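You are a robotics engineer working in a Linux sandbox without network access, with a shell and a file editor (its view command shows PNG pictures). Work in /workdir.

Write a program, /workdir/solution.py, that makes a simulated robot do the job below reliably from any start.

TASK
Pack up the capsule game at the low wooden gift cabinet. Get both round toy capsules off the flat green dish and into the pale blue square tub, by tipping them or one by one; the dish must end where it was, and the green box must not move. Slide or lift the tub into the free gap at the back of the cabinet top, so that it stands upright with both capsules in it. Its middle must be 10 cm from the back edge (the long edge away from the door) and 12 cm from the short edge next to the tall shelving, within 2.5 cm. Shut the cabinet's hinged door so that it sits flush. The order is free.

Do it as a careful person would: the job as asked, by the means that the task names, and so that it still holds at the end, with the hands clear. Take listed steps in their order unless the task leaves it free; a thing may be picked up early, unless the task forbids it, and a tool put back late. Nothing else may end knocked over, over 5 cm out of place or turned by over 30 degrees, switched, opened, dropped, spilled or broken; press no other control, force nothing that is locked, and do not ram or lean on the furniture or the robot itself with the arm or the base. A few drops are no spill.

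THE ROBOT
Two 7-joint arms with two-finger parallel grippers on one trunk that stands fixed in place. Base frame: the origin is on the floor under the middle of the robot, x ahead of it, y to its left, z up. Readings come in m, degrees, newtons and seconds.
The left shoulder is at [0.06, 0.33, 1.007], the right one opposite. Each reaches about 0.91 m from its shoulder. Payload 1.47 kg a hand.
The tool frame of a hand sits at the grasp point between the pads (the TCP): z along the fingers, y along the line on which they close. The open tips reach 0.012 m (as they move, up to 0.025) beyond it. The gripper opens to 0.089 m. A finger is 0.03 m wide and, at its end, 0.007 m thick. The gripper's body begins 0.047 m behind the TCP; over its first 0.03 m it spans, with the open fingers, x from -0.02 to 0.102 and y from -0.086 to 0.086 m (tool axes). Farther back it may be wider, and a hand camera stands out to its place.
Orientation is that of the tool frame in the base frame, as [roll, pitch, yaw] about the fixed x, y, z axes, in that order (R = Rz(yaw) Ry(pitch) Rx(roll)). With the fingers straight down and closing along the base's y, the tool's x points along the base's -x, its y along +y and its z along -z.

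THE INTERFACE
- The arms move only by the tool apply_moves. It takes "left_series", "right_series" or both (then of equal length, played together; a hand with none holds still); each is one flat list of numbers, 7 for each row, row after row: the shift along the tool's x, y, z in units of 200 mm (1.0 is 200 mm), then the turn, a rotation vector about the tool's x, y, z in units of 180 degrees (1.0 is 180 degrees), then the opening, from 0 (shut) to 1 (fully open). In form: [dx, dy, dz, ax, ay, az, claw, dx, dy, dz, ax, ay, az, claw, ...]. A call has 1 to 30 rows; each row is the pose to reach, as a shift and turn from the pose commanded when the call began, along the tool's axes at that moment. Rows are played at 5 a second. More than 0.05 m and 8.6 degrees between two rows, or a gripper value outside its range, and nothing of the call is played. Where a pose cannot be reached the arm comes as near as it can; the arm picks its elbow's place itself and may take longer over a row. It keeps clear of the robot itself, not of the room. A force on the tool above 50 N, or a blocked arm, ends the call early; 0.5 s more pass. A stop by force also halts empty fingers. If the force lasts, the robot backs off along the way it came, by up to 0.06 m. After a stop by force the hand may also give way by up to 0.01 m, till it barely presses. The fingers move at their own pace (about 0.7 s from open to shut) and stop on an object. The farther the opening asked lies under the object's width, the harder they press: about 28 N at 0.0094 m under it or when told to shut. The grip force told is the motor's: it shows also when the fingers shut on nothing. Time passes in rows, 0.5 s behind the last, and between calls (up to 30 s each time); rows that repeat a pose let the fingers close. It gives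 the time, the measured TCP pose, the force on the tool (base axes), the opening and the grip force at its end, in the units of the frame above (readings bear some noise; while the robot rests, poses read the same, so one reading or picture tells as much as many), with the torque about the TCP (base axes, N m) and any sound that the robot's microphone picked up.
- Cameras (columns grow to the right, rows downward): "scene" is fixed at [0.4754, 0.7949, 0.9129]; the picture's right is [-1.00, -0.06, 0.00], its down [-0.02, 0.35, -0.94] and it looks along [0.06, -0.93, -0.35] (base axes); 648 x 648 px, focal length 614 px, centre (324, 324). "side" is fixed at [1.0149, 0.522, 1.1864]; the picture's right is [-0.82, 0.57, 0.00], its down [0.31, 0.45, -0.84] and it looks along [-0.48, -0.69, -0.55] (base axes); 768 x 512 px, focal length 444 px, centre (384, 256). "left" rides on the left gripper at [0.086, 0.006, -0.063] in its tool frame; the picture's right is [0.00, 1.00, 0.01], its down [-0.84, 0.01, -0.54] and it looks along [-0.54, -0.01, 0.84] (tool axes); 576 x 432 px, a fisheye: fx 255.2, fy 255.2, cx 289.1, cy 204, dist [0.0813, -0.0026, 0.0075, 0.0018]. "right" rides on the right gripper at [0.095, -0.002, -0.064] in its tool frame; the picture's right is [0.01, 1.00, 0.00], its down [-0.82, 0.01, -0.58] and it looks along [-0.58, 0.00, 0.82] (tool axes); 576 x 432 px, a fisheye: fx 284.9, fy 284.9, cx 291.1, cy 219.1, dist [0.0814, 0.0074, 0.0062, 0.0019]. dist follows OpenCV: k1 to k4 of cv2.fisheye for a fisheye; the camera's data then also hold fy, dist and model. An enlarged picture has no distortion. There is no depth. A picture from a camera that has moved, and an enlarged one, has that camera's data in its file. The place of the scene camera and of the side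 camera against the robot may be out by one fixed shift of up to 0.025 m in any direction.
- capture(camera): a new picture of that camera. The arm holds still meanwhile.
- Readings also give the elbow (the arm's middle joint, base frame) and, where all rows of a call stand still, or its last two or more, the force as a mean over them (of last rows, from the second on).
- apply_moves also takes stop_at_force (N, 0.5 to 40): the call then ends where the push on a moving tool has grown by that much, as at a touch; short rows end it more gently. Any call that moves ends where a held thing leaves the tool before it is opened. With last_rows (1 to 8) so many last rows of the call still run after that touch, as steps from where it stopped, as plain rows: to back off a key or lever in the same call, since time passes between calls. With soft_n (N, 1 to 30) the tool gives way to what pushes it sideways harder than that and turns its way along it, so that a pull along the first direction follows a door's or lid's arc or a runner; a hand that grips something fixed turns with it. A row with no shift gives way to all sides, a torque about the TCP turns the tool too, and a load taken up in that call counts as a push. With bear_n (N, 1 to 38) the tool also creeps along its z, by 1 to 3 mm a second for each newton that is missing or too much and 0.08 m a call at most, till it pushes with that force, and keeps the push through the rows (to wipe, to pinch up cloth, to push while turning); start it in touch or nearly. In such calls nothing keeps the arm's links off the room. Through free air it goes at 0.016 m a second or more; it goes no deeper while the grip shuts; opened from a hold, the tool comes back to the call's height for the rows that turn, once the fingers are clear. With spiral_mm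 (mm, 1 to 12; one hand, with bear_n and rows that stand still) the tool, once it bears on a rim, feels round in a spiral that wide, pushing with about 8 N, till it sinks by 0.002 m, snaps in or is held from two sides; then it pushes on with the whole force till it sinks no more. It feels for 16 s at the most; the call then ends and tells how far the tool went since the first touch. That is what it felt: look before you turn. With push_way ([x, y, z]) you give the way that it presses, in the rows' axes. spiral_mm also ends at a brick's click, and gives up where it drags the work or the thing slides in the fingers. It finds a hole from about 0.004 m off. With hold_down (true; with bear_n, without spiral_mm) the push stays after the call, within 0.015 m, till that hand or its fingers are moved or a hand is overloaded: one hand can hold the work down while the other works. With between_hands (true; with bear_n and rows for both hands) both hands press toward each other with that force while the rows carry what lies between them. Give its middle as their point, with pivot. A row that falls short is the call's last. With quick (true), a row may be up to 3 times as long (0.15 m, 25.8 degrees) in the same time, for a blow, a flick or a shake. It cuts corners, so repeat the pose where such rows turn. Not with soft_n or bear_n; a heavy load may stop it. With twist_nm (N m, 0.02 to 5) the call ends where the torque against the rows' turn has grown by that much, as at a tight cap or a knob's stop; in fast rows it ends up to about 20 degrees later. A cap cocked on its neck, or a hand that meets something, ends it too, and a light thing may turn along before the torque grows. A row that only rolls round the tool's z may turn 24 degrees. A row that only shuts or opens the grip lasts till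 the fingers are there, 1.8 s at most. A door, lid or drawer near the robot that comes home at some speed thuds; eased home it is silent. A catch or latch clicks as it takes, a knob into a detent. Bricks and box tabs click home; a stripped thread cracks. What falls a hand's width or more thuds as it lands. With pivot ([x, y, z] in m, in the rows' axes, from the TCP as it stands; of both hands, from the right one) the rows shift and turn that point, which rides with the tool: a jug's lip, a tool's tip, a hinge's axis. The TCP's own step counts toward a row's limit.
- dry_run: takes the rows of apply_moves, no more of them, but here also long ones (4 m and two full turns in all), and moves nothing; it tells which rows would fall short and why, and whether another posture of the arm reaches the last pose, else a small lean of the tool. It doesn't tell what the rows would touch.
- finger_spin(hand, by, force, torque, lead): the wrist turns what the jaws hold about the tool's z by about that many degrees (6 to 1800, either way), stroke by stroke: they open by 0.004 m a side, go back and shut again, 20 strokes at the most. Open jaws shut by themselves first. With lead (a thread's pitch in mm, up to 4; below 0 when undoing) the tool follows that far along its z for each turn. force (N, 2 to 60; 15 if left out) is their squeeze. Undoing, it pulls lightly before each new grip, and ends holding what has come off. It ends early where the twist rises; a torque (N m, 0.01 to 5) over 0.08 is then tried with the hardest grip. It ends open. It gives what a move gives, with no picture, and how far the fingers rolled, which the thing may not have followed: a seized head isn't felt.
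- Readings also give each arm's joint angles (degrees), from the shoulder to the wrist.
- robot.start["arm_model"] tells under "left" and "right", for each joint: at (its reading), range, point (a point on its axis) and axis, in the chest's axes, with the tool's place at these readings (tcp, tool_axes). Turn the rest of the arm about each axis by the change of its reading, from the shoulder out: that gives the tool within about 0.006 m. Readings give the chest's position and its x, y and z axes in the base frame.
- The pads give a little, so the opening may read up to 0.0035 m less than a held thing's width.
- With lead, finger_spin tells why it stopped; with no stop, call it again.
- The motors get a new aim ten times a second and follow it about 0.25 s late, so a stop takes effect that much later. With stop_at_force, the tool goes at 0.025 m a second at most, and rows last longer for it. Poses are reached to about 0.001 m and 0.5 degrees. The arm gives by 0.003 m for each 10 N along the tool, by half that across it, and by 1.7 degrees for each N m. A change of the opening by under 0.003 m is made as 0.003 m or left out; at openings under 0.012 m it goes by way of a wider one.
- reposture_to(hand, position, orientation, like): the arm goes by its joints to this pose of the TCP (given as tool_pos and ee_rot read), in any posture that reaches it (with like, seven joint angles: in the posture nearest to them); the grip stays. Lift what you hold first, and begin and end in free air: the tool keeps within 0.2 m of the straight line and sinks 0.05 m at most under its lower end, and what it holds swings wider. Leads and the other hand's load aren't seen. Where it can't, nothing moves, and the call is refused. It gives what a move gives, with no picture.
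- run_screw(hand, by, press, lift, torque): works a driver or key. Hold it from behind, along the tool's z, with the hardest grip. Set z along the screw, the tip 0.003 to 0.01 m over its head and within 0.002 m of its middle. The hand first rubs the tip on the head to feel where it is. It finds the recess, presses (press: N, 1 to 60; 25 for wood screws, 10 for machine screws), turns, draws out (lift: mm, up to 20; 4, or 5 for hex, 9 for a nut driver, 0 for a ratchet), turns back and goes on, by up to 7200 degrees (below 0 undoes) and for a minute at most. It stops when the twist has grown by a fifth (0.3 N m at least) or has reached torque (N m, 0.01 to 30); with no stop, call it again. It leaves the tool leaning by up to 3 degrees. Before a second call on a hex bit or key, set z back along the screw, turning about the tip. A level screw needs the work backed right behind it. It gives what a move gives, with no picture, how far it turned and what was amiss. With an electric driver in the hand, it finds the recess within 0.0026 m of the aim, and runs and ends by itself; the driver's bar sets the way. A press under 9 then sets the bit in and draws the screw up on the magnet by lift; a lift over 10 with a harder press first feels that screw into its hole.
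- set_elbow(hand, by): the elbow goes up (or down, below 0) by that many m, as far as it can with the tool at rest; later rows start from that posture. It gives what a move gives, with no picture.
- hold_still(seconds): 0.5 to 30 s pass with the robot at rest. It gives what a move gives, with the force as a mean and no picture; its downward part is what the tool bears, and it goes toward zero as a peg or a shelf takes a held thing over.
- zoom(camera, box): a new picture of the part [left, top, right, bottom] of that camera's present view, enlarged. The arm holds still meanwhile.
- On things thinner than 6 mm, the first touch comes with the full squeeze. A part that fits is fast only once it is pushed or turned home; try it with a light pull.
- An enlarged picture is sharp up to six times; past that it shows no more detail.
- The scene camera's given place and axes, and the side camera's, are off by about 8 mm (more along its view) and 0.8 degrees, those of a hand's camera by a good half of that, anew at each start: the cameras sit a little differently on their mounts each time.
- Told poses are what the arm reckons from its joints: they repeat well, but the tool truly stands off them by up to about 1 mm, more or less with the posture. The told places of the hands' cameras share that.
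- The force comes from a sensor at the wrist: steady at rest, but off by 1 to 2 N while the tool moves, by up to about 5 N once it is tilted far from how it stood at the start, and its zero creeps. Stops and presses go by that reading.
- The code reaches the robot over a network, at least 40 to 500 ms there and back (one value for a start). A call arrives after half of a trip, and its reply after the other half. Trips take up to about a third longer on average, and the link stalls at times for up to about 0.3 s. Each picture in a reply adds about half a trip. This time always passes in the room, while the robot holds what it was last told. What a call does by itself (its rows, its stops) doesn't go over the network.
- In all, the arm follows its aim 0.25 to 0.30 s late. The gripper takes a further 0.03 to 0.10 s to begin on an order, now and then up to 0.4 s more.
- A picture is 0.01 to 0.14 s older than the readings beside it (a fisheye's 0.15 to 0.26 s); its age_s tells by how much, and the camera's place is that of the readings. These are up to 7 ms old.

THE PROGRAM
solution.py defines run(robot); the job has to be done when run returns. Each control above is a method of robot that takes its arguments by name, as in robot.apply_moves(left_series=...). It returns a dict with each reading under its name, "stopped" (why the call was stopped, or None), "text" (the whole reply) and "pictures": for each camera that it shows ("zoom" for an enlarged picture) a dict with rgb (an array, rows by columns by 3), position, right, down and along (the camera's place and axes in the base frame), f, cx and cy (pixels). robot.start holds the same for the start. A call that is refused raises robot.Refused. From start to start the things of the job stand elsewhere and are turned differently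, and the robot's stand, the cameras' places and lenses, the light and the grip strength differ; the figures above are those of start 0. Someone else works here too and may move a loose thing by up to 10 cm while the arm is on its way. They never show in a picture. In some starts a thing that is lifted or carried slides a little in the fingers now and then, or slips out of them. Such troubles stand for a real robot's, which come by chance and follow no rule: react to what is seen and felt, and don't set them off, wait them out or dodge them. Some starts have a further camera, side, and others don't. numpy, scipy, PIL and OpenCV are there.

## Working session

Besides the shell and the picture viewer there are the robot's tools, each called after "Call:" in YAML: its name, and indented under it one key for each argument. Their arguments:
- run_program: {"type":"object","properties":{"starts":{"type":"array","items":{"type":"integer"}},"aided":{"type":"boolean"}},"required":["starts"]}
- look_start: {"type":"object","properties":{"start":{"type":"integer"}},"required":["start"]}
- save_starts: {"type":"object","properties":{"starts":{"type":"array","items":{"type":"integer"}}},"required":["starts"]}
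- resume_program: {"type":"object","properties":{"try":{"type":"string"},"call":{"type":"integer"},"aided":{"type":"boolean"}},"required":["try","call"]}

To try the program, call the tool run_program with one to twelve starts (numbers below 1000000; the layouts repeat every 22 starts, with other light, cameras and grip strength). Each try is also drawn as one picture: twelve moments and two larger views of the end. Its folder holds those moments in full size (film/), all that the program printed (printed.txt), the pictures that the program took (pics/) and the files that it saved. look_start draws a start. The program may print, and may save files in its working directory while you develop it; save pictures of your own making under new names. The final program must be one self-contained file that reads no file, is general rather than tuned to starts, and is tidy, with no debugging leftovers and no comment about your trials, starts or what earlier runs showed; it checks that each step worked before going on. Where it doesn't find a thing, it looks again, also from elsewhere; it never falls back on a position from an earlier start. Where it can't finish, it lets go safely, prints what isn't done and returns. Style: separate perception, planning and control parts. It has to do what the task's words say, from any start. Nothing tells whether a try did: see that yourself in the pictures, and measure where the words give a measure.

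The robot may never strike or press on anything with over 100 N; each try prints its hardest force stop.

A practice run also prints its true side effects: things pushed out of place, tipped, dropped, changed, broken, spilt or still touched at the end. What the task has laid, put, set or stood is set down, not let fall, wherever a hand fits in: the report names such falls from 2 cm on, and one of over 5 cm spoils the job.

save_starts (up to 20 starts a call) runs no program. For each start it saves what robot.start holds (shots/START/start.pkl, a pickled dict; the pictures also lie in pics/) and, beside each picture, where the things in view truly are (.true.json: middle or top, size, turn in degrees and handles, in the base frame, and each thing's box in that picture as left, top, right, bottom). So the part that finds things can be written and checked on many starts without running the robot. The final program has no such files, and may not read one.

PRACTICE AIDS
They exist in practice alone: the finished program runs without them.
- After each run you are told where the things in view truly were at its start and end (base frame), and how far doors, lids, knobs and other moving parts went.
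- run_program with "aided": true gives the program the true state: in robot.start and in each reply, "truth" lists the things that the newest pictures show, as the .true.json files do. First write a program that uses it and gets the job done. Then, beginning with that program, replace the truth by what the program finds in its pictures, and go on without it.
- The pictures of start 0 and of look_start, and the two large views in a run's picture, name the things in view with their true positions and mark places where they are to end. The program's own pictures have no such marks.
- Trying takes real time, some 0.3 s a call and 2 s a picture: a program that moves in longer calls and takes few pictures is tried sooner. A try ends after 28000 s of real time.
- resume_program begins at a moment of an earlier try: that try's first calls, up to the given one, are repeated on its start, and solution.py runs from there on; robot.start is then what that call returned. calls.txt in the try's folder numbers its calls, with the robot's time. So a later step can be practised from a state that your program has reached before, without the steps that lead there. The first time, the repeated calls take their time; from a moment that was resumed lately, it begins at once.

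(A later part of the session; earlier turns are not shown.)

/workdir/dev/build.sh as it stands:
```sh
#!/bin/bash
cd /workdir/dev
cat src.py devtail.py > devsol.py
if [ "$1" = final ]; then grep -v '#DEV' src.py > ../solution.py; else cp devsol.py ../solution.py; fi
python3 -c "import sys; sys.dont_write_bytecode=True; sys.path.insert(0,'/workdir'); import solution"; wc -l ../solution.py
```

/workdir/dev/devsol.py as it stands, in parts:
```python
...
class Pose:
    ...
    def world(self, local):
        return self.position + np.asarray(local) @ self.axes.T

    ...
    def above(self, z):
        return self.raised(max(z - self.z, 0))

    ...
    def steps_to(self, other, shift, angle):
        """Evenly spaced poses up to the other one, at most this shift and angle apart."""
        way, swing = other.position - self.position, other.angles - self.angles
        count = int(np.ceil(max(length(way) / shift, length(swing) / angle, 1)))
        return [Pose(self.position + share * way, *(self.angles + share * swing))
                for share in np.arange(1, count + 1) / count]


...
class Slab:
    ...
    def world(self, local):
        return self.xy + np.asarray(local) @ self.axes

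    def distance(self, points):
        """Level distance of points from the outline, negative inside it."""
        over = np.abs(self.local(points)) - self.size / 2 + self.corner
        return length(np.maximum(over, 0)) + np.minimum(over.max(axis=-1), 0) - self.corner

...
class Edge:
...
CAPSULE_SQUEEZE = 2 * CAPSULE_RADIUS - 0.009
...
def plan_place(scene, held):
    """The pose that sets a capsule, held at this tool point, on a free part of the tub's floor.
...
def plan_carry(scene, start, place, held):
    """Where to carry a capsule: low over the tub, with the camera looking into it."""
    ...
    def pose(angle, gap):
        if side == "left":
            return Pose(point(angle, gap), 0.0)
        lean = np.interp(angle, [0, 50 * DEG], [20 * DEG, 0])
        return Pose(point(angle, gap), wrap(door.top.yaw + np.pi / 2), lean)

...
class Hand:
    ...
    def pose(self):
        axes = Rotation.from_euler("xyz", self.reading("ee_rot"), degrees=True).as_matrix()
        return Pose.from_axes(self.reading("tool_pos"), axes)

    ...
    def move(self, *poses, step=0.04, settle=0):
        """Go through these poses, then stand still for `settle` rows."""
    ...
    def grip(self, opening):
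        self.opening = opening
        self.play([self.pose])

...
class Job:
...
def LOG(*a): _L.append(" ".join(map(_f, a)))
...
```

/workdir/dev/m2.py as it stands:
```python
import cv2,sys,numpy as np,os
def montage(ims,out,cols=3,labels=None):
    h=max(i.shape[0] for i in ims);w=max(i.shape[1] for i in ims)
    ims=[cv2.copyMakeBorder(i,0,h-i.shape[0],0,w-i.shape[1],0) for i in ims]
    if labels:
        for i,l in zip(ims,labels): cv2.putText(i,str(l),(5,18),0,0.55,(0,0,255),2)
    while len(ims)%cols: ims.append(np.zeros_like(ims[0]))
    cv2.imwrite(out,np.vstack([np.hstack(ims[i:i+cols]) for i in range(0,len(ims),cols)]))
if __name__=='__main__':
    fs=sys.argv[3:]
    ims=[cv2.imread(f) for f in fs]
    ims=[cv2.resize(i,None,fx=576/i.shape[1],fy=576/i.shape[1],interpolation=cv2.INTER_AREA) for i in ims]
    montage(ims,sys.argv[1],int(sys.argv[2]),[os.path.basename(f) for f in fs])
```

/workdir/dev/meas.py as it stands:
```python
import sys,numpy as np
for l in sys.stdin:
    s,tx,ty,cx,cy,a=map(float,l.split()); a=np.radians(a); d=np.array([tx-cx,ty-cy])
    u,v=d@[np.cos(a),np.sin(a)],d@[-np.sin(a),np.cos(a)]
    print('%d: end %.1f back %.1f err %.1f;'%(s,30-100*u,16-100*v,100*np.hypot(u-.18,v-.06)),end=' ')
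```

Call:
run_program:
  starts: [300,301,302,303,304,305,306,307,308,309,315,316]

```text
start 300: the program ran to its end; ended at 242 s after 100 calls; force stops 0; side effects: none; picture: runs/009_start300/film.png
truly, at the start (base frame, m): toy capsule middle [0.627, -0.418, 0.649], turned 80.0 degrees; ice tub middle [0.789, -0.251, 0.657], turned 136.0 degrees; toy capsule middle [0.668, -0.349, 0.649], turned 136.0 degrees; gift cabinet top top [0.811, -0.329, 0.622], turned -134.0 degrees; gift cabinet door middle [0.703, 0.248, 0.317], turned to 100.0 degrees (shut 0.0, open 105.0); takings dish middle [0.644, -0.375, 0.632], turned -134.0 degrees
truly, at the end (base frame, m): toy capsule middle [0.754, -0.523, 0.649], turned 50.0 degrees; ice tub middle [0.733, -0.503, 0.657], turned 137.0 degrees; toy capsule middle [0.715, -0.485, 0.649], turned 47.0 degrees; gift cabinet top top [0.811, -0.329, 0.622], turned -134.0 degrees; gift cabinet door middle [0.687, -0.213, 0.317], turned to -0.0 degrees (shut 0.0, open 105.0); takings dish middle [0.644, -0.374, 0.632], turned -134.0 degrees
truly, parts that move: gift cabinet door turns from 0 (shut) to 105 (open) degrees: 100 at the start, -0 to 100 on the way, -0 at the end
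Done.

start 301: the program ran to its end; ended at 228 s after 99 calls; force stops 0; side effects: none; picture: runs/009_start301/film.png
truly, at the start (base frame, m): toy capsule middle [0.617, -0.505, 0.646], turned -101.0 degrees; ice tub middle [0.798, -0.334, 0.654], turned 135.0 degrees; toy capsule middle [0.686, -0.461, 0.646], turned 162.0 degrees; gift cabinet top top [0.866, -0.356, 0.619], turned -128.0 degrees; gift cabinet door middle [0.668, 0.168, 0.314], turned to 89.7 degrees (shut 0.0, open 105.0); takings dish middle [0.654, -0.481, 0.629], turned -128.0 degrees
truly, at the end (base frame, m): toy capsule middle [0.826, -0.544, 0.646], turned -118.0 degrees; ice tub middle [0.804, -0.534, 0.654], turned 142.0 degrees; toy capsule middle [0.787, -0.521, 0.646], turned 130.0 degrees; gift cabinet top top [0.866, -0.356, 0.619], turned -128.0 degrees; gift cabinet door middle [0.731, -0.252, 0.314], turned to -0.0 degrees (shut 0.0, open 105.0); takings dish middle [0.654, -0.481, 0.629], turned -128.0 degrees
truly, parts that move: gift cabinet door turns from 0 (shut) to 105 (open) degrees: 89.7 at the start, -0 to 89.7 on the way, -0 at the end
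Done.

start 302: the program ran to its end; ended at 293 s after 108 calls; force stops 0; side effects: none; picture: runs/009_start302/film.png
truly, at the start (base frame, m): toy capsule middle [0.637, -0.372, 0.642], turned 43.0 degrees; ice tub middle [0.815, -0.217, 0.65], turned 140.0 degrees; toy capsule middle [0.705, -0.315, 0.642], turned 146.0 degrees; gift cabinet top top [0.841, -0.295, 0.615], turned -130.0 degrees; gift cabinet door middle [0.679, 0.256, 0.31], turned to 94.7 degrees (shut 0.0, open 105.0); takings dish middle [0.678, -0.35, 0.625], turned -130.0 degrees
truly, at the end (base frame, m): toy capsule middle [0.753, -0.46, 0.642], turned -9.0 degrees; ice tub middle [0.772, -0.473, 0.65], turned 140.0 degrees; toy capsule middle [0.79, -0.487, 0.642], turned 136.0 degrees; gift cabinet top top [0.841, -0.295, 0.615], turned -130.0 degrees; gift cabinet door middle [0.71, -0.186, 0.31], turned to -0.0 degrees (shut 0.0, open 105.0); takings dish middle [0.678, -0.35, 0.625], turned -130.0 degrees
truly, parts that move: gift cabinet door turns from 0 (shut) to 105 (open) degrees: 94.7 at the start, -0 to 94.7 on the way, -0 at the end
Setback: the capsule has moved.
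Done.

start 303: the program ran to its end; ended at 238 s after 101 calls; force stops 0; side effects: none; picture: runs/009_start303/film.png
truly, at the start (base frame, m): toy capsule middle [0.608, -0.447, 0.638], turned 138.0 degrees; ice tub middle [0.765, -0.325, 0.646], turned -40.0 degrees; toy capsule middle [0.655, -0.395, 0.638], turned 138.0 degrees; gift cabinet top top [0.801, -0.367, 0.611], turned -132.0 degrees; gift cabinet door middle [0.642, 0.17, 0.306], turned to 89.6 degrees (shut 0.0, open 105.0); takings dish middle [0.631, -0.421, 0.621], turned -132.0 degrees
truly, at the end (base frame, m): toy capsule middle [0.749, -0.562, 0.638], turned 50.0 degrees; ice tub middle [0.726, -0.543, 0.646], turned -42.0 degrees; toy capsule middle [0.709, -0.525, 0.638], turned 47.0 degrees; gift cabinet top top [0.801, -0.367, 0.611], turned -132.0 degrees; gift cabinet door middle [0.675, -0.254, 0.306], turned to -0.0 degrees (shut 0.0, open 105.0); takings dish middle [0.631, -0.421, 0.621], turned -132.0 degrees
truly, parts that move: gift cabinet door turns from 0 (shut) to 105 (open) degrees: 89.6 at the start, -0 to 89.6 on the way, -0 at the end
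Done.

start 304: the program ran to its end; ended at 246 s after 100 calls; force stops 0; side effects: none; picture: runs/009_start304/film.png
truly, at the start (base frame, m): toy capsule middle [0.477, -0.632, 0.651], turned 133.0 degrees; ice tub middle [0.628, -0.478, 0.659], turned 56.0 degrees; toy capsule middle [0.528, -0.584, 0.651], turned 133.0 degrees; gift cabinet door middle [0.66, 0.07, 0.319], turned to 100.0 degrees (shut 0.0, open 105.0); takings dish middle [0.502, -0.608, 0.634], turned -137.0 degrees
truly, at the end (base frame, m): toy capsule middle [0.626, -0.655, 0.651], turned 45.0 degrees; ice tub middle [0.642, -0.674, 0.659], turned 44.0 degrees; toy capsule middle [0.657, -0.697, 0.651], turned 38.0 degrees; gift cabinet top top [0.735, -0.513, 0.624], turned -137.0 degrees; gift cabinet door middle [0.618, -0.39, 0.319], turned to -0.0 degrees (shut 0.0, open 105.0); matcha wafers box middle [0.796, -0.373, 0.684], turned -136.0 degrees
truly, parts that move: gift cabinet door turns from 0 (shut) to 105 (open) degrees: 100 at the start, -0 to 100 on the way, -0 at the end
Done.

start 305: the program ran to its end; ended at 239 s after 99 calls; force stops 0; side effects: none; picture: runs/009_start305/film.png
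truly, at the start (base frame, m): toy capsule middle [0.463, -0.589, 0.656], turned 6.0 degrees; ice tub middle [0.638, -0.425, 0.664], turned 50.0 degrees; toy capsule middle [0.535, -0.548, 0.656], turned 133.0 degrees; gift cabinet top top [0.737, -0.481, 0.629], turned -137.0 degrees; gift cabinet door middle [0.614, 0.062, 0.324], turned to 88.5 degrees (shut 0.0, open 105.0)
truly, at the end (base frame, m): toy capsule middle [0.665, -0.668, 0.656], turned -3.0 degrees; ice tub middle [0.647, -0.648, 0.664], turned 43.0 degrees; toy capsule middle [0.628, -0.629, 0.656], turned 43.0 degrees; gift cabinet top top [0.737, -0.481, 0.629], turned -137.0 degrees; gift cabinet door middle [0.619, -0.358, 0.324], turned to -0.0 degrees (shut 0.0, open 105.0); matcha wafers box middle [0.802, -0.336, 0.689], turned -136.0 degrees; takings dish middle [0.509, -0.572, 0.639], turned -137.0 degrees
truly, parts that move: gift cabinet door turns from 0 (shut) to 105 (open) degrees: 88.5 at the start, -0 to 88.5 on the way, -0 at the end
Done.

start 306: the program ran to its end; ended at 224 s after 100 calls; force stops 0; side effects: none; picture: runs/009_start306/film.png
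truly, at the start (base frame, m): toy capsule middle [0.594, -0.476, 0.654], turned 135.0 degrees; ice tub middle [0.767, -0.332, 0.662], turned 135.0 degrees; toy capsule middle [0.668, -0.433, 0.654], turned -19.0 degrees; gift cabinet top top [0.788, -0.41, 0.627], turned -135.0 degrees; gift cabinet door middle [0.688, 0.164, 0.322], turned to 97.7 degrees (shut 0.0, open 105.0)
truly, at the end (base frame, m): toy capsule middle [0.683, -0.562, 0.654], turned 45.0 degrees; ice tub middle [0.703, -0.577, 0.662], turned 135.0 degrees; toy capsule middle [0.722, -0.596, 0.654], turned -60.0 degrees; gift cabinet top top [0.788, -0.41, 0.627], turned -135.0 degrees; gift cabinet door middle [0.668, -0.29, 0.322], turned to -0.0 degrees (shut 0.0, open 105.0); takings dish middle [0.618, -0.452, 0.637], turned -135.0 degrees
truly, parts that move: gift cabinet door turns from 0 (shut) to 105 (open) degrees: 97.7 at the start, -0 to 97.7 on the way, -0 at the end
Done.

start 307: the program ran to its end; ended at 259 s after 101 calls; force stops 0; side effects: none; picture: runs/009_start307/film.png
truly, at the start (base frame, m): toy capsule middle [0.537, -0.571, 0.656], turned 135.0 degrees; ice tub middle [0.71, -0.426, 0.664], turned 135.0 degrees; toy capsule middle [0.587, -0.522, 0.656], turned 135.0 degrees; gift cabinet top top [0.788, -0.447, 0.629], turned -135.0 degrees; gift cabinet door middle [0.705, 0.141, 0.324], turned to 102.5 degrees (shut 0.0, open 105.0); takings dish middle [0.562, -0.546, 0.639], turned -135.0 degrees
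truly, at the end (base frame, m): toy capsule middle [0.687, -0.597, 0.656], turned 44.0 degrees; ice tub middle [0.705, -0.616, 0.664], turned 135.0 degrees; toy capsule middle [0.726, -0.637, 0.656], turned 46.0 degrees; gift cabinet top top [0.788, -0.447, 0.629], turned -135.0 degrees; gift cabinet door middle [0.667, -0.328, 0.324], turned to -0.0 degrees (shut 0.0, open 105.0); takings dish middle [0.562, -0.546, 0.639], turned -135.0 degrees
truly, parts that move: gift cabinet door turns from 0 (shut) to 105 (open) degrees: 102.5 at the start, -0 to 102.5 on the way, -0 at the end
Done.

start 308: the program ran to its end; ended at 225 s after 101 calls; force stops 0; side effects: none; picture: runs/009_start308/film.png
truly, at the start (base frame, m): toy capsule middle [0.397, -0.741, 0.65], turned -112.0 degrees; ice tub middle [0.57, -0.63, 0.657], turned -50.0 degrees; toy capsule middle [0.462, -0.708, 0.65], turned 128.0 degrees; gift cabinet top top [0.68, -0.651, 0.622], turned -142.0 degrees; gift cabinet door middle [0.627, -0.081, 0.318], turned to 93.9 degrees (shut 0.0, open 105.0); takings dish middle [0.435, -0.73, 0.632], turned -142.0 degrees
truly, at the end (base frame, m): toy capsule middle [0.597, -0.832, 0.65], turned -113.0 degrees; ice tub middle [0.577, -0.808, 0.657], turned -51.0 degrees; toy capsule middle [0.561, -0.788, 0.65], turned 38.0 degrees; gift cabinet top top [0.68, -0.651, 0.622], turned -142.0 degrees; gift cabinet door middle [0.573, -0.518, 0.318], turned to -0.0 degrees (shut 0.0, open 105.0); matcha wafers box middle [0.747, -0.521, 0.682], turned -141.0 degrees
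truly, parts that move: gift cabinet door turns from 0 (shut) to 105 (open) degrees: 93.9 at the start, -0 to 93.9 on the way, -0 at the end
Done.

start 309: the program ran to its end; ended at 266 s after 100 calls; force stops 0; side effects: none; picture: runs/009_start309/film.png
truly, at the start (base frame, m): toy capsule middle [0.642, -0.541, 0.645], turned 160.0 degrees; ice tub middle [0.806, -0.392, 0.652], turned 133.0 degrees; toy capsule middle [0.677, -0.473, 0.645], turned 136.0 degrees; gift cabinet top top [0.821, -0.454, 0.618], turned -134.0 degrees; gift cabinet door middle [0.688, 0.099, 0.313], turned to 92.5 degrees (shut 0.0, open 105.0)
truly, at the end (base frame, m): toy capsule middle [0.759, -0.637, 0.645], turned 147.0 degrees; ice tub middle [0.742, -0.624, 0.652], turned 136.0 degrees; toy capsule middle [0.726, -0.604, 0.645], turned 48.0 degrees; gift cabinet top top [0.821, -0.454, 0.618], turned -134.0 degrees; gift cabinet door middle [0.698, -0.337, 0.313], turned to -0.0 degrees (shut 0.0, open 105.0); takings dish middle [0.653, -0.499, 0.627], turned -134.0 degrees
truly, parts that move: gift cabinet door turns from 0 (shut) to 105 (open) degrees: 92.5 at the start, -0 to 92.5 on the way, -0 at the end
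Done.

start 315: the program ran to its end; ended at 245 s after 100 calls; force stops 0; side effects: none; picture: runs/009_start315/film.png
truly, at the start (base frame, m): toy capsule middle [0.558, -0.501, 0.64], turned 54.0 degrees; ice tub middle [0.709, -0.343, 0.648], turned 49.0 degrees; toy capsule middle [0.619, -0.438, 0.64], turned 135.0 degrees; gift cabinet top top [0.809, -0.374, 0.613], turned -135.0 degrees; gift cabinet door middle [0.683, 0.179, 0.308], turned to 92.1 degrees (shut 0.0, open 105.0); takings dish middle [0.594, -0.462, 0.623], turned -135.0 degrees
truly, at the end (base frame, m): toy capsule middle [0.746, -0.565, 0.64], turned 24.0 degrees; ice tub middle [0.725, -0.543, 0.648], turned 45.0 degrees; toy capsule middle [0.707, -0.525, 0.64], turned 46.0 degrees; gift cabinet top top [0.809, -0.374, 0.613], turned -135.0 degrees; gift cabinet door middle [0.687, -0.255, 0.308], turned to -0.0 degrees (shut 0.0, open 105.0); takings dish middle [0.594, -0.462, 0.623], turned -135.0 degrees
truly, parts that move: gift cabinet door turns from 0 (shut) to 105 (open) degrees: 92.1 at the start, -0 to 92.1 on the way, -0 at the end
Done.

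start 316: the program ran to its end; ended at 230 s after 102 calls; force stops 0; side effects: none; picture: runs/009_start316/film.png
truly, at the start (base frame, m): toy capsule middle [0.575, -0.445, 0.656], turned -21.0 degrees; ice tub middle [0.728, -0.281, 0.664], turned 136.0 degrees; toy capsule middle [0.607, -0.379, 0.656], turned 136.0 degrees; gift cabinet top top [0.802, -0.305, 0.629], turned -134.0 degrees; gift cabinet door middle [0.684, 0.263, 0.324], turned to 97.0 degrees (shut 0.0, open 105.0); bath salts pouch middle [0.588, -0.87, 0.879], turned -148.0 degrees; bath salts pouch middle [0.516, -0.999, 0.879], turned -174.0 degrees; bath salts pouch middle [0.372, -1.09, 0.879], turned -134.0 degrees; tissues box middle [0.569, -0.932, 1.089], turned -133.0 degrees
truly, at the end (base frame, m): toy capsule middle [0.739, -0.496, 0.656], turned -55.0 degrees; ice tub middle [0.72, -0.476, 0.664], turned 136.0 degrees; toy capsule middle [0.701, -0.461, 0.656], turned 46.0 degrees; gift cabinet top top [0.802, -0.305, 0.629], turned -134.0 degrees; gift cabinet door middle [0.678, -0.189, 0.324], turned to -0.0 degrees (shut 0.0, open 105.0); takings dish middle [0.583, -0.404, 0.639], turned -134.0 degrees
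truly, parts that move: gift cabinet door turns from 0 (shut) to 105 (open) degrees: 97 at the start, -0 to 97 on the way, -0 at the end
Done.
```

```bash
cd /workdir/dev && python3 meas.py <<'EOF'
300 .733 -.503 .811 -.329 -134
301 .804 -.534 .866 -.356 -128
302 .772 -.473 .841 -.295 -130
303 .726 -.543 .801 -.367 -132
304 .642 -.674 .735 -.513 -137
305 .647 -.648 .737 -.481 -137
306 .703 -.577 .788 -.41 -135
307 .705 -.616 .788 -.447 -135
308 .577 -.808 .68 -.651 -142
309 .742 -.624 .821 -.454 -134
315 .725 -.543 .809 -.374 -135
316 .72 -.476 .802 -.305 -134
EOF
echo; for d in ../runs/009*; do echo -n "${d: -3} "; grep -h -E "^short|^share" $d/log.txt | tr '\n' ' '; echo; done; grep -h "^short" ../runs/00[567]*/log.txt | awk '{printf "%s ", $2}'; echo; grep -E -A1 "stop_at_force" ../runs/009_start300/log.txt | cut -c1-150 | head -12; grep -h -o "heard.*" ../runs/009*/log.txt | sed 's/[0-9.]\+/N/g' | sort | uniq -c
```

```text
300: end 12.1 back 9.5 err 0.5; 301: end 12.2 back 9.9 err 0.2; 302: end 11.9 back 9.8 err 0.2; 303: end 11.9 back 9.8 err 0.2; 304: end 12.2 back 10.6 err 0.6; 305: end 12.0 back 9.9 err 0.1; 306: end 12.2 back 10.2 err 0.3; 307: end 12.2 back 9.9 err 0.2; 308: end 12.2 back 10.0 err 0.2; 309: end 12.3 back 9.9 err 0.3; 315: end 12.1 back 10.0 err 0.1; 316: end 12.0 back 10.0 err 0.0; 
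300 share 0.0121 0.2697 share 0.0122 0.2695 short -0.0 short -0.0004 
301 share 0.0006 0.2565 share 0.0006 0.2567 short 0.0012 short 0.0004 
302 share 0.0053 0.2654 share 0.0053 0.2654 short 0.0002 short -0.0004 
303 share 0.0123 0.3043 share 0.0124 0.3045 short -0.0007 short -0.0012 
304 share 0.0511 0.3042 share 0.051 0.3037 short -0.0006 short -0.0003 
305 share 0.0006 0.2369 share 0.0006 0.2368 short 0.0007 short 0.0005 
306 share 0.0092 0.3785 share 0.0092 0.3783 short -0.0003 short 0.0008 
307 share 0.0052 0.2843 share 0.0053 0.2842 short 0.0007 short 0.0011 
308 share 0.0083 0.3256 share 0.0084 0.325 short -0.0007 short -0.0004 
309 share 0.0003 0.1726 share 0.0003 0.1727 short -0.0004 short 0.001 
315 share 0.0076 0.3296 share 0.0076 0.3296 short 0.0005 short 0.0003 
316 share 0.0231 0.3127 share 0.0231 0.3128 short -0.001 short 0.0003 
-0.0003 -0.0001 0.0007 -0.0006 -0.0003 -0.0001 0.0007 0.0004 0.0004 -0.0006 0.0004 0.0005 0.0003 -0.0005 0.0001 0.0002 0.0006 0.0006 -0.0003 -0.0007 0.0007 0.0008 0.0008 0.0013 -0.0002 0.0008 -0.0006 -0.0003 0.0005 -0.001 0.0 0.0002 0.0001 0.0005 -0.0009 0.0006 0.0009 0.0012 0.0001 0.0012 -0.0004 0.0003 -0.0004 0.0 -0.0004 0.0005 -0.0004 0.0006 0.0011 -0.0003 0.0002 0.0003 
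  46.0 r 30 [ 0.726 -0.539  0.646] [-17.   0.  -0.] miss [-0.5 -0.2 20.3] F [-0.2 -0.4  0.3] w 0.0 15.7 q [ -6.  79. -25.  47.  29.  58. -10.] {'stop_
  47.0 r 1 [ 0.727 -0.539  0.661] [-17.   0.  -0.] miss [0.4 0.1 0. ] F [ 0.2  0.2 -0.3] w 0.0 15.8 q [ -6.  77. -25.  49.  29.  59. -11.]  
  49.1 r 23 [ 0.727 -0.539  0.646] [-17.   0.  -0.] miss [ 0.1  0.3 52.6] F [-0.6  0.2  0.3] w 0.0 15.9 q [ -7.  79. -25.  47.  29.  58. -10.] {'stop_
  50.1 r 1 [ 0.727 -0.539  0.647] [-17.   0.  -0.] miss [-0.2 -0.4  0.7] F [ 0.1 -1.1  1.2] w 0.0097 0.0 q [ -7.  79. -25.  47.  29.  58. -10.]  
--
  71.8 r 15 [ 0.744 -0.208  0.689] [47. 18. -7.] miss [-0.2  0.2  0.8] F [-0.1 -0.1 -0.3] w 0.0402 0.1 q [  7.  57.   3.  85.   8.  19. -47.] {'stop_a
  73.0 r 1 [ 0.744 -0.208  0.688] [47. 18. -7.] miss [-0.3 -0.1 -0.2] F [ 0.1  0.1 -0.4] w 0.0027 21.9 q [  7.  57.   3.  85.   8.  19. -47.]  
--
  107.0 r 12 [ 0.668 -0.349  0.659] [46.  0. -0.] miss [-0.1  0.5 -0.2] F [ 0.  -0.3 -0.3] w 0.0647 0.0 q [  5.  54.  -8.  90.  11.  36. -55.] {'stop_
  108.8 r 1 [ 0.668 -0.349  0.66 ] [46.  0. -0.] miss [ 0.  -0.1  0.3] F [-0.2 -0.3 -0.2] w 0.0476 24.5 q [  5.  54.  -8.  90.  11.  36. -55.]  
--
  121.8 r 30 [ 0.714 -0.485  0.659] [-44.   0.  -0.] miss [ 1.2 -0.   3. ] F [0.  0.  0.1] w 0.0476 24.3 q [  2.  70. -25.  64.  29.  52.  17.] {'stop
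     12 heard: click
```

View /workdir/runs/009_start302/film.png

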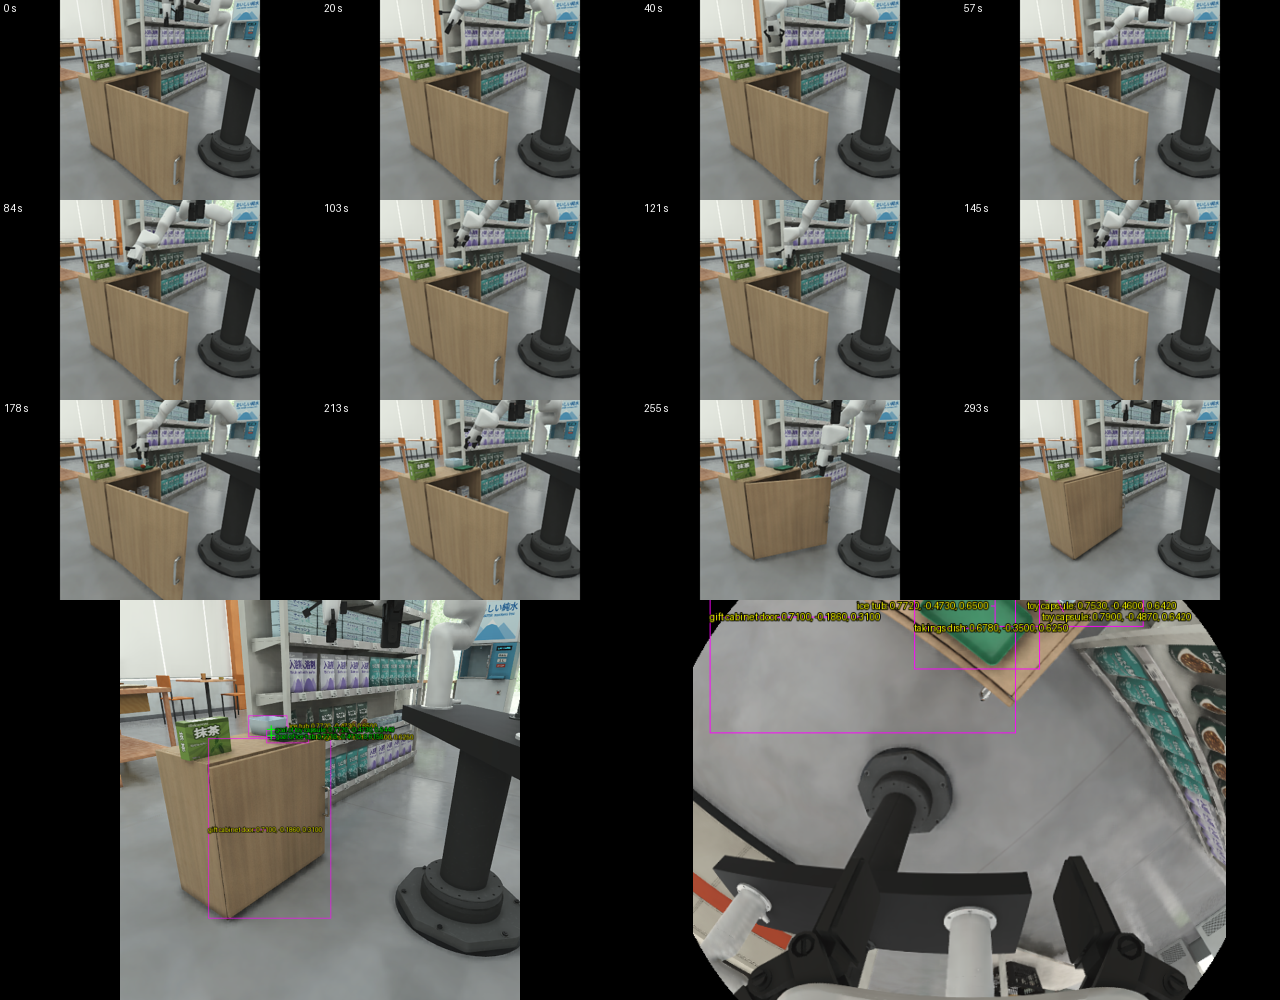

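```bash
cd /workdir/dev && cat > variant2.py <<'EOF'

_set = Job.set_in_tub
_once = []
def _drop(self, held):
    if not _once:
        _once.append(1)
        hand = self.hand
        over = plan_carry(self.scene, hand.pose, plan_place(self.scene, held), held)
        up = hand.pose.above(over.z)
        way = up.steps_to(over, 0.004, 1)
        want = 0.004 + 0.03 * ((hand.pose.position[0] * 1e4) % 7) / 7
        at = min(way, key=lambda p: abs(self.scene.tub.distance(p.world(held)) - want))
        LOG("DROP at", want)
        hand.move(up, at, step=0.025)
        hand.grip(0.056); hand.grip(CAPSULE_SQUEEZE)
    return _set(self, held)
Job.set_in_tub = _drop
EOF
cat devsol.py variant2.py > ../solution.py
```

```text
(no output)
```

Call:
run_program:
  starts: [0,1,2,3,9,15,16,18]
  aided: true

```text
start 0: the program ran to its end; ended at 278 s after 136 calls; force stops 0; side effects: none; picture: runs/010_start0/film.png
truly, at the start (base frame, m): toy capsule middle [0.397, -0.741, 0.65], turned -112.0 degrees; ice tub middle [0.57, -0.63, 0.657], turned -50.0 degrees; toy capsule middle [0.462, -0.708, 0.65], turned 128.0 degrees; gift cabinet top top [0.68, -0.651, 0.622], turned -142.0 degrees; gift cabinet door middle [0.627, -0.081, 0.318], turned to 93.9 degrees (shut 0.0, open 105.0); takings dish middle [0.435, -0.73, 0.632], turned -142.0 degrees
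truly, at the end (base frame, m): toy capsule middle [0.597, -0.832, 0.648], turned -6.0 degrees; ice tub middle [0.577, -0.809, 0.657], turned -51.0 degrees; toy capsule middle [0.562, -0.791, 0.648], turned 9.0 degrees; gift cabinet top top [0.68, -0.651, 0.622], turned -142.0 degrees; gift cabinet door middle [0.573, -0.518, 0.318], turned to -0.0 degrees (shut 0.0, open 105.0); matcha wafers box middle [0.747, -0.521, 0.682], turned -141.0 degrees
truly, parts that move: gift cabinet door turns from 0 (shut) to 105 (open) degrees: 93.9 at the start, -0 to 93.9 on the way, -0 at the end
Setback: the capsule slipped out.
Done.

start 1: the program ran to its end; ended at 268 s after 129 calls; force stops 0; side effects: none; picture: runs/010_start1/film.png
truly, at the start (base frame, m): toy capsule middle [0.642, -0.541, 0.645], turned 160.0 degrees; ice tub middle [0.806, -0.392, 0.652], turned 133.0 degrees; toy capsule middle [0.677, -0.473, 0.645], turned 136.0 degrees; gift cabinet top top [0.821, -0.454, 0.618], turned -134.0 degrees; gift cabinet door middle [0.688, 0.099, 0.313], turned to 92.5 degrees (shut 0.0, open 105.0); takings dish middle [0.653, -0.499, 0.627], turned -134.0 degrees
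truly, at the end (base frame, m): toy capsule middle [0.695, -0.624, 0.643], turned 132.0 degrees; ice tub middle [0.739, -0.623, 0.652], turned 136.0 degrees; toy capsule middle [0.724, -0.587, 0.643], turned 8.0 degrees; gift cabinet top top [0.821, -0.454, 0.618], turned -134.0 degrees; gift cabinet door middle [0.698, -0.337, 0.313], turned to -0.0 degrees (shut 0.0, open 105.0); takings dish middle [0.653, -0.498, 0.627], turned -134.0 degrees
truly, parts that move: gift cabinet door turns from 0 (shut) to 105 (open) degrees: 92.5 at the start, -0 to 92.5 on the way, -0 at the end
Setback: the capsule slipped out.
Setback: the right arm was stopped: stopped in row 10 (right hand): the held thing left the tool; the commanded pose is now the measured one.
Done.

start 2: the program ran to its end; ended at 302 s after 147 calls; force stops 0; side effects: none; picture: runs/010_start2/film.png
truly, at the start (base frame, m): toy capsule middle [0.603, -0.409, 0.651], turned 133.0 degrees; ice tub middle [0.793, -0.285, 0.659], turned -58.0 degrees; toy capsule middle [0.654, -0.361, 0.651], turned 133.0 degrees; gift cabinet top top [0.793, -0.354, 0.624], turned -137.0 degrees; gift cabinet door middle [0.717, 0.229, 0.319], turned to 100.0 degrees (shut 0.0, open 105.0); bath salts pouch middle [0.568, -0.93, 0.874], turned -149.0 degrees; tissues box middle [0.528, -0.967, 1.084], turned -136.0 degrees; tissues box middle [0.528, -0.967, 1.144], turned -136.0 degrees; bath salts pouch middle [0.471, -1.061, 0.874], turned -120.0 degrees; bath salts pouch middle [0.324, -1.115, 0.874], turned -137.0 degrees
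truly, at the end (base frame, m): toy capsule middle [0.688, -0.503, 0.651], turned 43.0 degrees; ice tub middle [0.703, -0.52, 0.659], turned -47.0 degrees; toy capsule middle [0.719, -0.542, 0.649], turned 51.0 degrees; gift cabinet top top [0.793, -0.354, 0.624], turned -137.0 degrees; gift cabinet door middle [0.675, -0.231, 0.319], turned to -0.0 degrees (shut 0.0, open 105.0); takings dish middle [0.628, -0.384, 0.634], turned -137.0 degrees
truly, parts that move: gift cabinet door turns from 0 (shut) to 105 (open) degrees: 100 at the start, -0 to 100 on the way, -0 at the end
Setback: the capsule slipped out.
Done.

start 3: the program ran to its end; ended at 890 s after 496 calls; force stops 0; side effects: red capsule on the floor; picture: runs/010_start3/film.png
truly, at the start (base frame, m): toy capsule middle [0.582, -0.45, 0.643], turned -131.0 degrees; ice tub middle [0.737, -0.284, 0.651], turned 139.0 degrees; toy capsule middle [0.627, -0.391, 0.643], turned 134.0 degrees; gift cabinet top top [0.822, -0.293, 0.616], turned -131.0 degrees; gift cabinet door middle [0.672, 0.262, 0.311], turned to 95.0 degrees (shut 0.0, open 105.0); takings dish middle [0.596, -0.414, 0.626], turned -131.0 degrees
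truly, at the end (base frame, m): toy capsule middle [0.731, -0.448, 0.643], turned -160.0 degrees; ice tub middle [0.749, -0.466, 0.651], turned 139.0 degrees; toy capsule middle [0.173, 0.695, 0.017], turned 5.0 degrees; gift cabinet top top [0.822, -0.293, 0.616], turned -131.0 degrees; gift cabinet door middle [0.693, -0.182, 0.311], turned to -0.0 degrees (shut 0.0, open 105.0); takings dish middle [0.596, -0.414, 0.626], turned -131.0 degrees
truly, parts that move: gift cabinet door turns from 0 (shut) to 105 (open) degrees: 95 at the start, -0 to 95 on the way, -0 at the end
Setback: the capsule slipped out.
Setback: the other capsule was not found.
Setback: the other capsule was not found.
Setback: the other capsule was not found.
Setback: the other capsule was not found.
Setback: the other capsule was not found.
Setback: the other capsule was not found.
Setback: the other capsule was not found.
Setback: the other capsule was not found.
Setback: the other capsule was not found.
Setback: the other capsule was not found.
Setback: the other capsule was not found.
Setback: the other capsule was not found.
Setback: the other capsule was not found.
Setback: the other capsule was not found.
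Setback: the other capsule was not found.
Setback: the other capsule was not found.
Setback: the other capsule was not found.
Setback: the other capsule was not found.
Setback: the other capsule was not found.
Not done: the capsules are not both in the tub.

start 9: the program ran to its end; ended at 257 s after 118 calls; force stops 0; side effects: none; picture: runs/010_start9/film.png
truly, at the start (base frame, m): toy capsule middle [0.653, -0.472, 0.653], turned 139.0 degrees; ice tub middle [0.823, -0.314, 0.66], turned -122.0 degrees; toy capsule middle [0.701, -0.412, 0.653], turned 102.0 degrees; gift cabinet top top [0.836, -0.398, 0.625], turned -131.0 degrees; gift cabinet door middle [0.66, 0.133, 0.32], turned to 89.2 degrees (shut 0.0, open 105.0); takings dish middle [0.676, -0.446, 0.635], turned -131.0 degrees
truly, at the end (base frame, m): toy capsule middle [0.751, -0.557, 0.653], turned -154.0 degrees; ice tub middle [0.768, -0.571, 0.66], turned -130.0 degrees; toy capsule middle [0.787, -0.584, 0.652], turned -4.0 degrees; gift cabinet top top [0.836, -0.398, 0.625], turned -131.0 degrees; gift cabinet door middle [0.706, -0.288, 0.32], turned to -0.0 degrees (shut 0.0, open 105.0); takings dish middle [0.676, -0.446, 0.635], turned -131.0 degrees
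truly, parts that move: gift cabinet door turns from 0 (shut) to 105 (open) degrees: 89.2 at the start, -0 to 89.2 on the way, -0 at the end
Setback: the capsule slipped out.
Done.

start 15: the program ran to its end; ended at 285 s after 128 calls; force stops 0; side effects: none; picture: runs/010_start15/film.png
truly, at the start (base frame, m): toy capsule middle [0.617, -0.505, 0.646], turned -101.0 degrees; ice tub middle [0.798, -0.334, 0.654], turned 135.0 degrees; toy capsule middle [0.686, -0.461, 0.646], turned 162.0 degrees; gift cabinet top top [0.866, -0.356, 0.619], turned -128.0 degrees; gift cabinet door middle [0.668, 0.168, 0.314], turned to 89.7 degrees (shut 0.0, open 105.0); takings dish middle [0.654, -0.481, 0.629], turned -128.0 degrees
truly, at the end (base frame, m): toy capsule middle [0.787, -0.521, 0.646], turned 172.0 degrees; ice tub middle [0.803, -0.533, 0.654], turned 142.0 degrees; toy capsule middle [0.822, -0.552, 0.644], turned -109.0 degrees; gift cabinet top top [0.866, -0.356, 0.619], turned -128.0 degrees; gift cabinet door middle [0.731, -0.252, 0.314], turned to -0.0 degrees (shut 0.0, open 105.0); takings dish middle [0.652, -0.479, 0.629], turned -127.0 degrees
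truly, parts that move: gift cabinet door turns from 0 (shut) to 105 (open) degrees: 89.7 at the start, -0 to 89.7 on the way, -0 at the end
Setback: the tub has moved.
Setback: the capsule slipped out.
Done.

start 16: the program ran to its end; ended at 280 s after 117 calls; force stops 0; side effects: none; picture: runs/010_start16/film.png
truly, at the start (base frame, m): toy capsule middle [0.637, -0.372, 0.642], turned 43.0 degrees; ice tub middle [0.815, -0.217, 0.65], turned 140.0 degrees; toy capsule middle [0.705, -0.315, 0.642], turned 146.0 degrees; gift cabinet top top [0.841, -0.295, 0.615], turned -130.0 degrees; gift cabinet door middle [0.679, 0.256, 0.31], turned to 94.7 degrees (shut 0.0, open 105.0); takings dish middle [0.678, -0.35, 0.625], turned -130.0 degrees
truly, at the end (base frame, m): toy capsule middle [0.798, -0.494, 0.64], turned 57.0 degrees; ice tub middle [0.775, -0.474, 0.65], turned 139.0 degrees; toy capsule middle [0.757, -0.458, 0.642], turned 57.0 degrees; gift cabinet top top [0.841, -0.295, 0.615], turned -130.0 degrees; gift cabinet door middle [0.71, -0.186, 0.31], turned to -0.0 degrees (shut 0.0, open 105.0); takings dish middle [0.674, -0.347, 0.625], turned -133.0 degrees
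truly, parts that move: gift cabinet door turns from 0 (shut) to 105 (open) degrees: 94.7 at the start, -0 to 94.7 on the way, -0 at the end
Setback: the capsule slipped out.
Done.

start 18: the program ran to its end; ended at 299 s after 127 calls; force stops 0; side effects: none; picture: runs/010_start18/film.png
truly, at the start (base frame, m): toy capsule middle [0.477, -0.632, 0.651], turned 133.0 degrees; ice tub middle [0.628, -0.478, 0.659], turned 56.0 degrees; toy capsule middle [0.528, -0.584, 0.651], turned 133.0 degrees; gift cabinet top top [0.735, -0.513, 0.624], turned -137.0 degrees; gift cabinet door middle [0.66, 0.07, 0.319], turned to 100.0 degrees (shut 0.0, open 105.0); takings dish middle [0.502, -0.608, 0.634], turned -137.0 degrees
truly, at the end (base frame, m): toy capsule middle [0.627, -0.663, 0.649], turned 139.0 degrees; ice tub middle [0.646, -0.681, 0.659], turned 44.0 degrees; toy capsule middle [0.664, -0.701, 0.65], turned 94.0 degrees; gift cabinet top top [0.735, -0.513, 0.624], turned -137.0 degrees; gift cabinet door middle [0.617, -0.39, 0.319], turned to -0.0 degrees (shut 0.0, open 105.0); matcha wafers box middle [0.796, -0.373, 0.684], turned -136.0 degrees
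truly, parts that move: gift cabinet door turns from 0 (shut) to 105 (open) degrees: 100 at the start, -0 to 100 on the way, -0 at the end
Setback: the tub has moved.
Setback: the capsule slipped out.
Done.
```

```bash
cd /workdir/dev && ./build.sh >/dev/null; sed -n '/DROP/,$p' ../runs/010_start1/log.txt | sed 's/ q \[[^]]*\]//' | cut -c1-170 | grep -v -E "^goal|SEE (tub|dish)" | head -42; for s in 0 2 15 18; do echo == $s; sed -n '/DROP/,$p' ../runs/010_start$s/log.txt | grep -E "^PIC|SEE cap|SETB" | awk '/^PIC/{printf "P%s ", $2; next} /SEE cap/{split($0,a,"]"); printf "[%s] ", a[2]; next} {print}' | sed 's/  */ /g; s/ERR //g'; echo; done; cat show.py
```

```text
DROP at 0.0254
  101.5 r 11 [ 0.698 -0.538  0.742] [ 2.  3. -0.] miss [ 0.3 -0.5 -0.2] F [-0.1  0.1  0.1] w 0.0472 19.7  
  102.6 r 1 [ 0.698 -0.538  0.741] [ 2.  3. -0.] miss [-0.1  0.2 -0.2] F [-0.1 -0.1 -0.2] w 0.0557 0.0  
  103.6 r 1 [ 0.698 -0.538  0.742] [ 2.  3. -0.] miss [-0.3  0.2  0.8] F [-0.1  0.1 -0.2] w 0.0387 0.1  
  106.7 r 12 [ 0.72  -0.605  0.741] [-44.   6.   0.] miss [-0.5  0.2 -0.9] F [ 0.   0.1 -0.3] w 0.0387 0.0  
SETBACK the capsule slipped out
  107.8 r 1 [ 0.72  -0.605  0.741] [-44.   6.  -0.] miss [0.  0.1 0.1] F [ 0.   0.  -0.1] w 0.0488 0.0  
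  109.2 r 3 [ 0.718 -0.603  0.771] [-44.   6.   0.] miss [ 0.1  0.  -0. ] F [ 0.3  0.3 -0.5] w 0.0488 0.1  
  110.4 r 2 [ 0.718 -0.603  0.817] [-44.   6.   0.] miss [-0.2 -0.1 -0.1] F [-0.2  0.2  0.2] w 0.0488 0.1  
  113.3 r 9 [ 0.687 -0.573  0.805] [-44.  32.  -0.] miss [ 0.2 -0.2  0.3] F [ 0.1  0.  -0.1] w 0.0888 0.0  
PIC 14 92.5 cpu 7
  115.9 r 9 [ 0.6   -0.449  0.804] [-44.  32.  -0.] miss [-0.3 -0.1 -0.3] F [ 0.1  0.2 -0.2] w 0.0888 0.0  
PIC 15 92.5 cpu 7
SEE cap [ 0.637 -0.54   0.643] 0.0242 0.93 ERR [-1.5  1.3 -2.2]
SEE cap [ 0.696 -0.566  0.643] 0.0231 0.63 ERR [-1.3 -0.2  3.8]
SEE cap [ 0.639 -0.542  0.643] 0.0244 0.9 ERR [-0.1 -0.6 -2.2]
SEE cap [ 0.696 -0.566  0.643] 0.0235 0.83 ERR [-1.4 -0.   3.8]
  120.6 r 13 [ 0.639 -0.541  0.72 ] [-24.  -0.   0.] miss [ 0.3  0.3 -0.4] F [ 0.2 -0.2 -0.4] w 0.0888 0.1  
PIC 16 92.5 cpu 8
SEE cap [ 0.636 -0.539  0.643] 0.0238 0.92 ERR [-2.5  1.6 -2.2]
  123.5 r 1 [ 0.639 -0.541  0.721] [-24.  -0.   0.] miss [ 0.  -0.1  0.1] F [ 0.   0.1 -0.3] w 0.0648 0.1  
  124.4 r 1 [ 0.638 -0.541  0.706] [-24.   0.  -0.] miss [ 0.1 -0.1  0. ] F [-0.4  0.  -0.3] w 0.0648 0.1  
  127.5 r 12 [ 0.637 -0.541  0.66 ] [-24.  -0.   0.] miss [-0.6 -0.2 -0.5] F [0.  0.3 0.1] w 0.0648 0.1 {'stop_at_force': 4} 
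  129.3 r 1 [ 0.637 -0.541  0.661] [-24.  -0.   0.] miss [0.3 0.1 0.7] F [-0.1  0.3  0. ] w 0.0477 20.3  
  132.5 r 13 [ 0.728 -0.611  0.748] [-46.   9.   0.] miss [-0.2  0.1 -0.1] F [ 0.   0.3 -0.3] w 0.0477 20.7  
PIC 17 92.5 cpu 10
  133.6 r 1 [ 0.727 -0.609  0.747] [-46.   9.  -0.] miss [ 0.3  0.7 -0.4] F [-0.4  0.  -0.3] w 0.0477 20.7  
  140.6 r 30 [ 0.727 -0.61   0.662] [-46.   9.  -0.] miss [-0.3 -0.3  4.1] F [0. 0. 0.] w 0.0477 20.4 {'stop_at_force': 4} stopped in row 30 (right hand): the force on th
short 0.0011
  141.7 r 1 [ 0.726 -0.61   0.661] [-46.   9.  -0.] miss [-0.1  0.  -0.2] F [ 0.1 -0.1 -0.2] w 0.0573 0.2  
  142.9 r 3 [ 0.722 -0.606  0.69 ] [-46.   9.  -0.] miss [-0.9  1.  -1.6] F [-0.3  0.3 -0.8] w 0.0573 0.1  
  144.6 r 4 [ 0.723 -0.606  0.82 ] [-46.   9.  -0.] miss [ 0.1 -0.3  2.4] F [-0.1 -0.1  0.2] w 0.0573 0.0  
  147.4 r 9 [ 0.695 -0.58   0.803] [-44.  32.  -0.] miss [ 0.4 -0.1 -1.3] F [ 0.1  0.  -0.4] w 0.0888 0.2  
PIC 18 92.5 cpu 10
  150.3 r 10 [ 0.6   -0.447  0.804] [-44.  32.   0.] miss [ 0.4  0.6 -0.5] F [-0.3  0.  -0.2] w 0.0888 0.0  
PIC 19 92.5 cpu 10
SEE cap [ 0.731 -0.615  0.643] 0.0243 0.94 ERR [-0.7  1.2 -2.2]
SEE cap [ 0.697 -0.566  0.643] 0.0235 0.63 ERR [-0.5  0.2  3.8]
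SEE cap [ 0.695 -0.564  0.643] 0.024 0.82 ERR [-1.6  1.7  3.8]
SEE cap [ 0.736 -0.621  0.643] 0.0207 0.71 ERR [ 3.8 -4.9 -2.2]
  154.7 r 12 [ 0.696 -0.564  0.721] [-44.  -0.   0.] miss [ 0.2 -0.1  0.5] F [-0.2 -0.1  0. ] w 0.0888 0.1  
PIC 20 92.5 cpu 11
== 0
SETBACK the capsule slipped out
P14 P15 P16 [ 0.025 0.97 [-1.1 1.4 -0.1] [ 0.0242 0.8 [-0.4 1.1 -0.1] P17 [ 0.0247 0.94 [-0.9 1.1 -0.1] [ 0.024 0.8 [-1.1 -0.1 -0.1] P18 P19 P20 [ 0.0236 0.93 [-0.8 0.1 -0.1] [ 0.0246 0.8 [-0.4 0.4 -0.1] [ 0.0218 0.71 [ 3.4 -2.7 -0.1] P21 [ 0.0242 0.86 [ 0.2 0.5 -0.1] P22 P23 P24 [ 0.024 0.94 [-0.4 0.2 -0.1] [ 0.0241 0.92 [-1.2 0.2 -0.1] [ 0.0223 0.71 [ 2.5 -2.6 -0.1] P25 P26 P27 P28 P29 [ 0.024 0.94 [-0.5 0.2 -0.1] [ 0.0241 0.92 [-1.1 0.6 -0.1] [ 0.0223 0.74 [ 2.7 -2.9 -0.1] P30 P31 P32 P33 [ 0.0241 0.93 [ 0.1 0.5 -0.1] [ 0.0242 0.91 [-1.7 0.8 -0.1] [ 0.022 0.81 [ 1.8 -2.3 -0.1] P34 P35 
== 2
SETBACK the capsule slipped out
P18 P19 [ 0.0237 0.87 [-0. 0.6 0.1] [ 0.0241 0.91 [ 0.7 -1.2 0.1] [ 0.0238 0.82 [0.9 1.6 6.1] P20 [ 0.023 0.88 [3.4 3.7 6.1] [ 0.0232 0.83 [-1.2 -2.2 0.1] P21 P22 P23 [ 0.0245 0.93 [ 0.7 -0.9 0.1] [ 0.0238 0.81 [-0. 1.3 6.1] [ 0.0213 0.67 [ 2.5 -6.2 0.1] P24 [ 0.0242 0.94 [ 0.7 -1.6 0.1] P25 P26 P27 [ 0.0242 0.91 [ 1.9 -1.5 2.1] [ 0.0245 0.89 [ 1.5 -1.3 0.1] [ 0.0209 0.63 [ 4.8 -5. 0.1] P28 P29 P30 P31 P32 [ 0.0246 0.91 [ 0.7 -1.5 2.1] [ 0.0246 0.89 [ 0.8 -1.1 0.1] [ 0.0209 0.63 [ 4. -5.6 0.1] P33 P34 P35 P36 [ 0.0246 0.84 [ 0.9 -0.9 2.1] [ 0.0245 0.71 [ 1.9 -0.7 0.1] [ 0.0215 0.72 [ 1.6 -4. 0.1] [ 0.0241 0.63 [ 4.4 -4.4 2.1] P37 P38 
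== 15
SETBACK the capsule slipped out
P18 P19 [ 0.0243 0.94 [0.9 0.7 0.4] [ 0.0229 0.98 [-0.7 1.4 0.4] [ 0.0241 0.9 [-0.5 -0.6 -0.6] P20 [ 0.0242 0.96 [0.4 0.1 0.4] [ 0.0236 0.73 [-1.6 -1.5 -0.6] P21 P22 P23 [ 0.0246 0.94 [0.6 0.1 0.4] [ 0.0243 0.93 [ 0.1 0.4 -0.6] [ 0.0244 0.99 [0. 1. 0.4] [ 0.0222 0.77 [ 3.7 -3.3 -0.6] P24 [ 0.0242 0.95 [ 1. -0.3 0.4] P25 P26 P27 [ 0.0232 0.94 [ 2.1 -0.5 1.4] [ 0.0244 0.88 [ 0.4 0.2 -0.6] [ 0.021 0.83 [ 3.9 -1.6 1.4] [ 0.0221 0.72 [ 3.7 -1.7 -0.6] P28 P29 P30 P31 P32 [ 0.0238 0.94 [ 1.7 -0.1 1.4] [ 0.0244 0.89 [ 0. 0.9 -0.6] [ 0.021 0.83 [ 3.3 -1.1 1.4] [ 0.0216 0.72 [ 4. -2.1 -0.6] P33 
== 18
SETBACK the capsule slipped out
P18 P19 [ 0.024 0.82 [-0.8 -4.1 0.1] [ 0.0244 0.94 [-1.7 -1.2 0.1] [ 0.0243 0.86 [-1.5 -1.1 1.1] P20 [ 0.0239 0.86 [-0.9 -1.4 1.1] [ 0.0239 0.75 [-1.8 -0.1 0.1] P21 P22 P23 [ 0.0241 0.91 [-0.5 -1.5 1.1] [ 0.0235 0.83 [-1.3 -3.2 0.1] [ 0.0243 0.94 [-1.5 -0.9 0.1] [ 0.0207 0.65 [ 0.1 -6.8 1.1] P24 [ 0.0241 0.87 [-2. -1.2 0.1] P25 P26 P27 [ 0.0242 0.92 [-2.5 -2.1 0.1] [ 0.0241 0.91 [-2.6 -1.2 1.1] [ 0.0247 0.74 [ 0.5 -3.7 0.1] [ 0.0207 0.63 [-2. -6.7 1.1] P28 P29 P30 P31 P32 [ 0.0236 0.92 [-1.5 -0.5 1.1] [ 0.0243 0.91 [-1.6 -1.8 0.1] [ 0.0242 0.73 [ 0.6 -2.9 0.1] [ 0.0208 0.62 [-1.3 -6.7 1.1] P33 
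import sys,pickle,numpy as np
from m2 import montage
ims=[];L=[]
for a in sys.argv[1:]:
    run,ks=a.split(':'); P=pickle.load(open(f'/workdir/runs/{run}/data.pkl','rb'))
    for k in ks.split(','): ims.append(np.ascontiguousarray(P[int(k)][0]['rgb'][...,::-1])); L.append(f'{run} {k}')
montage(ims,'/workdir/dev/a.png',min(3,len(ims)),L)
```

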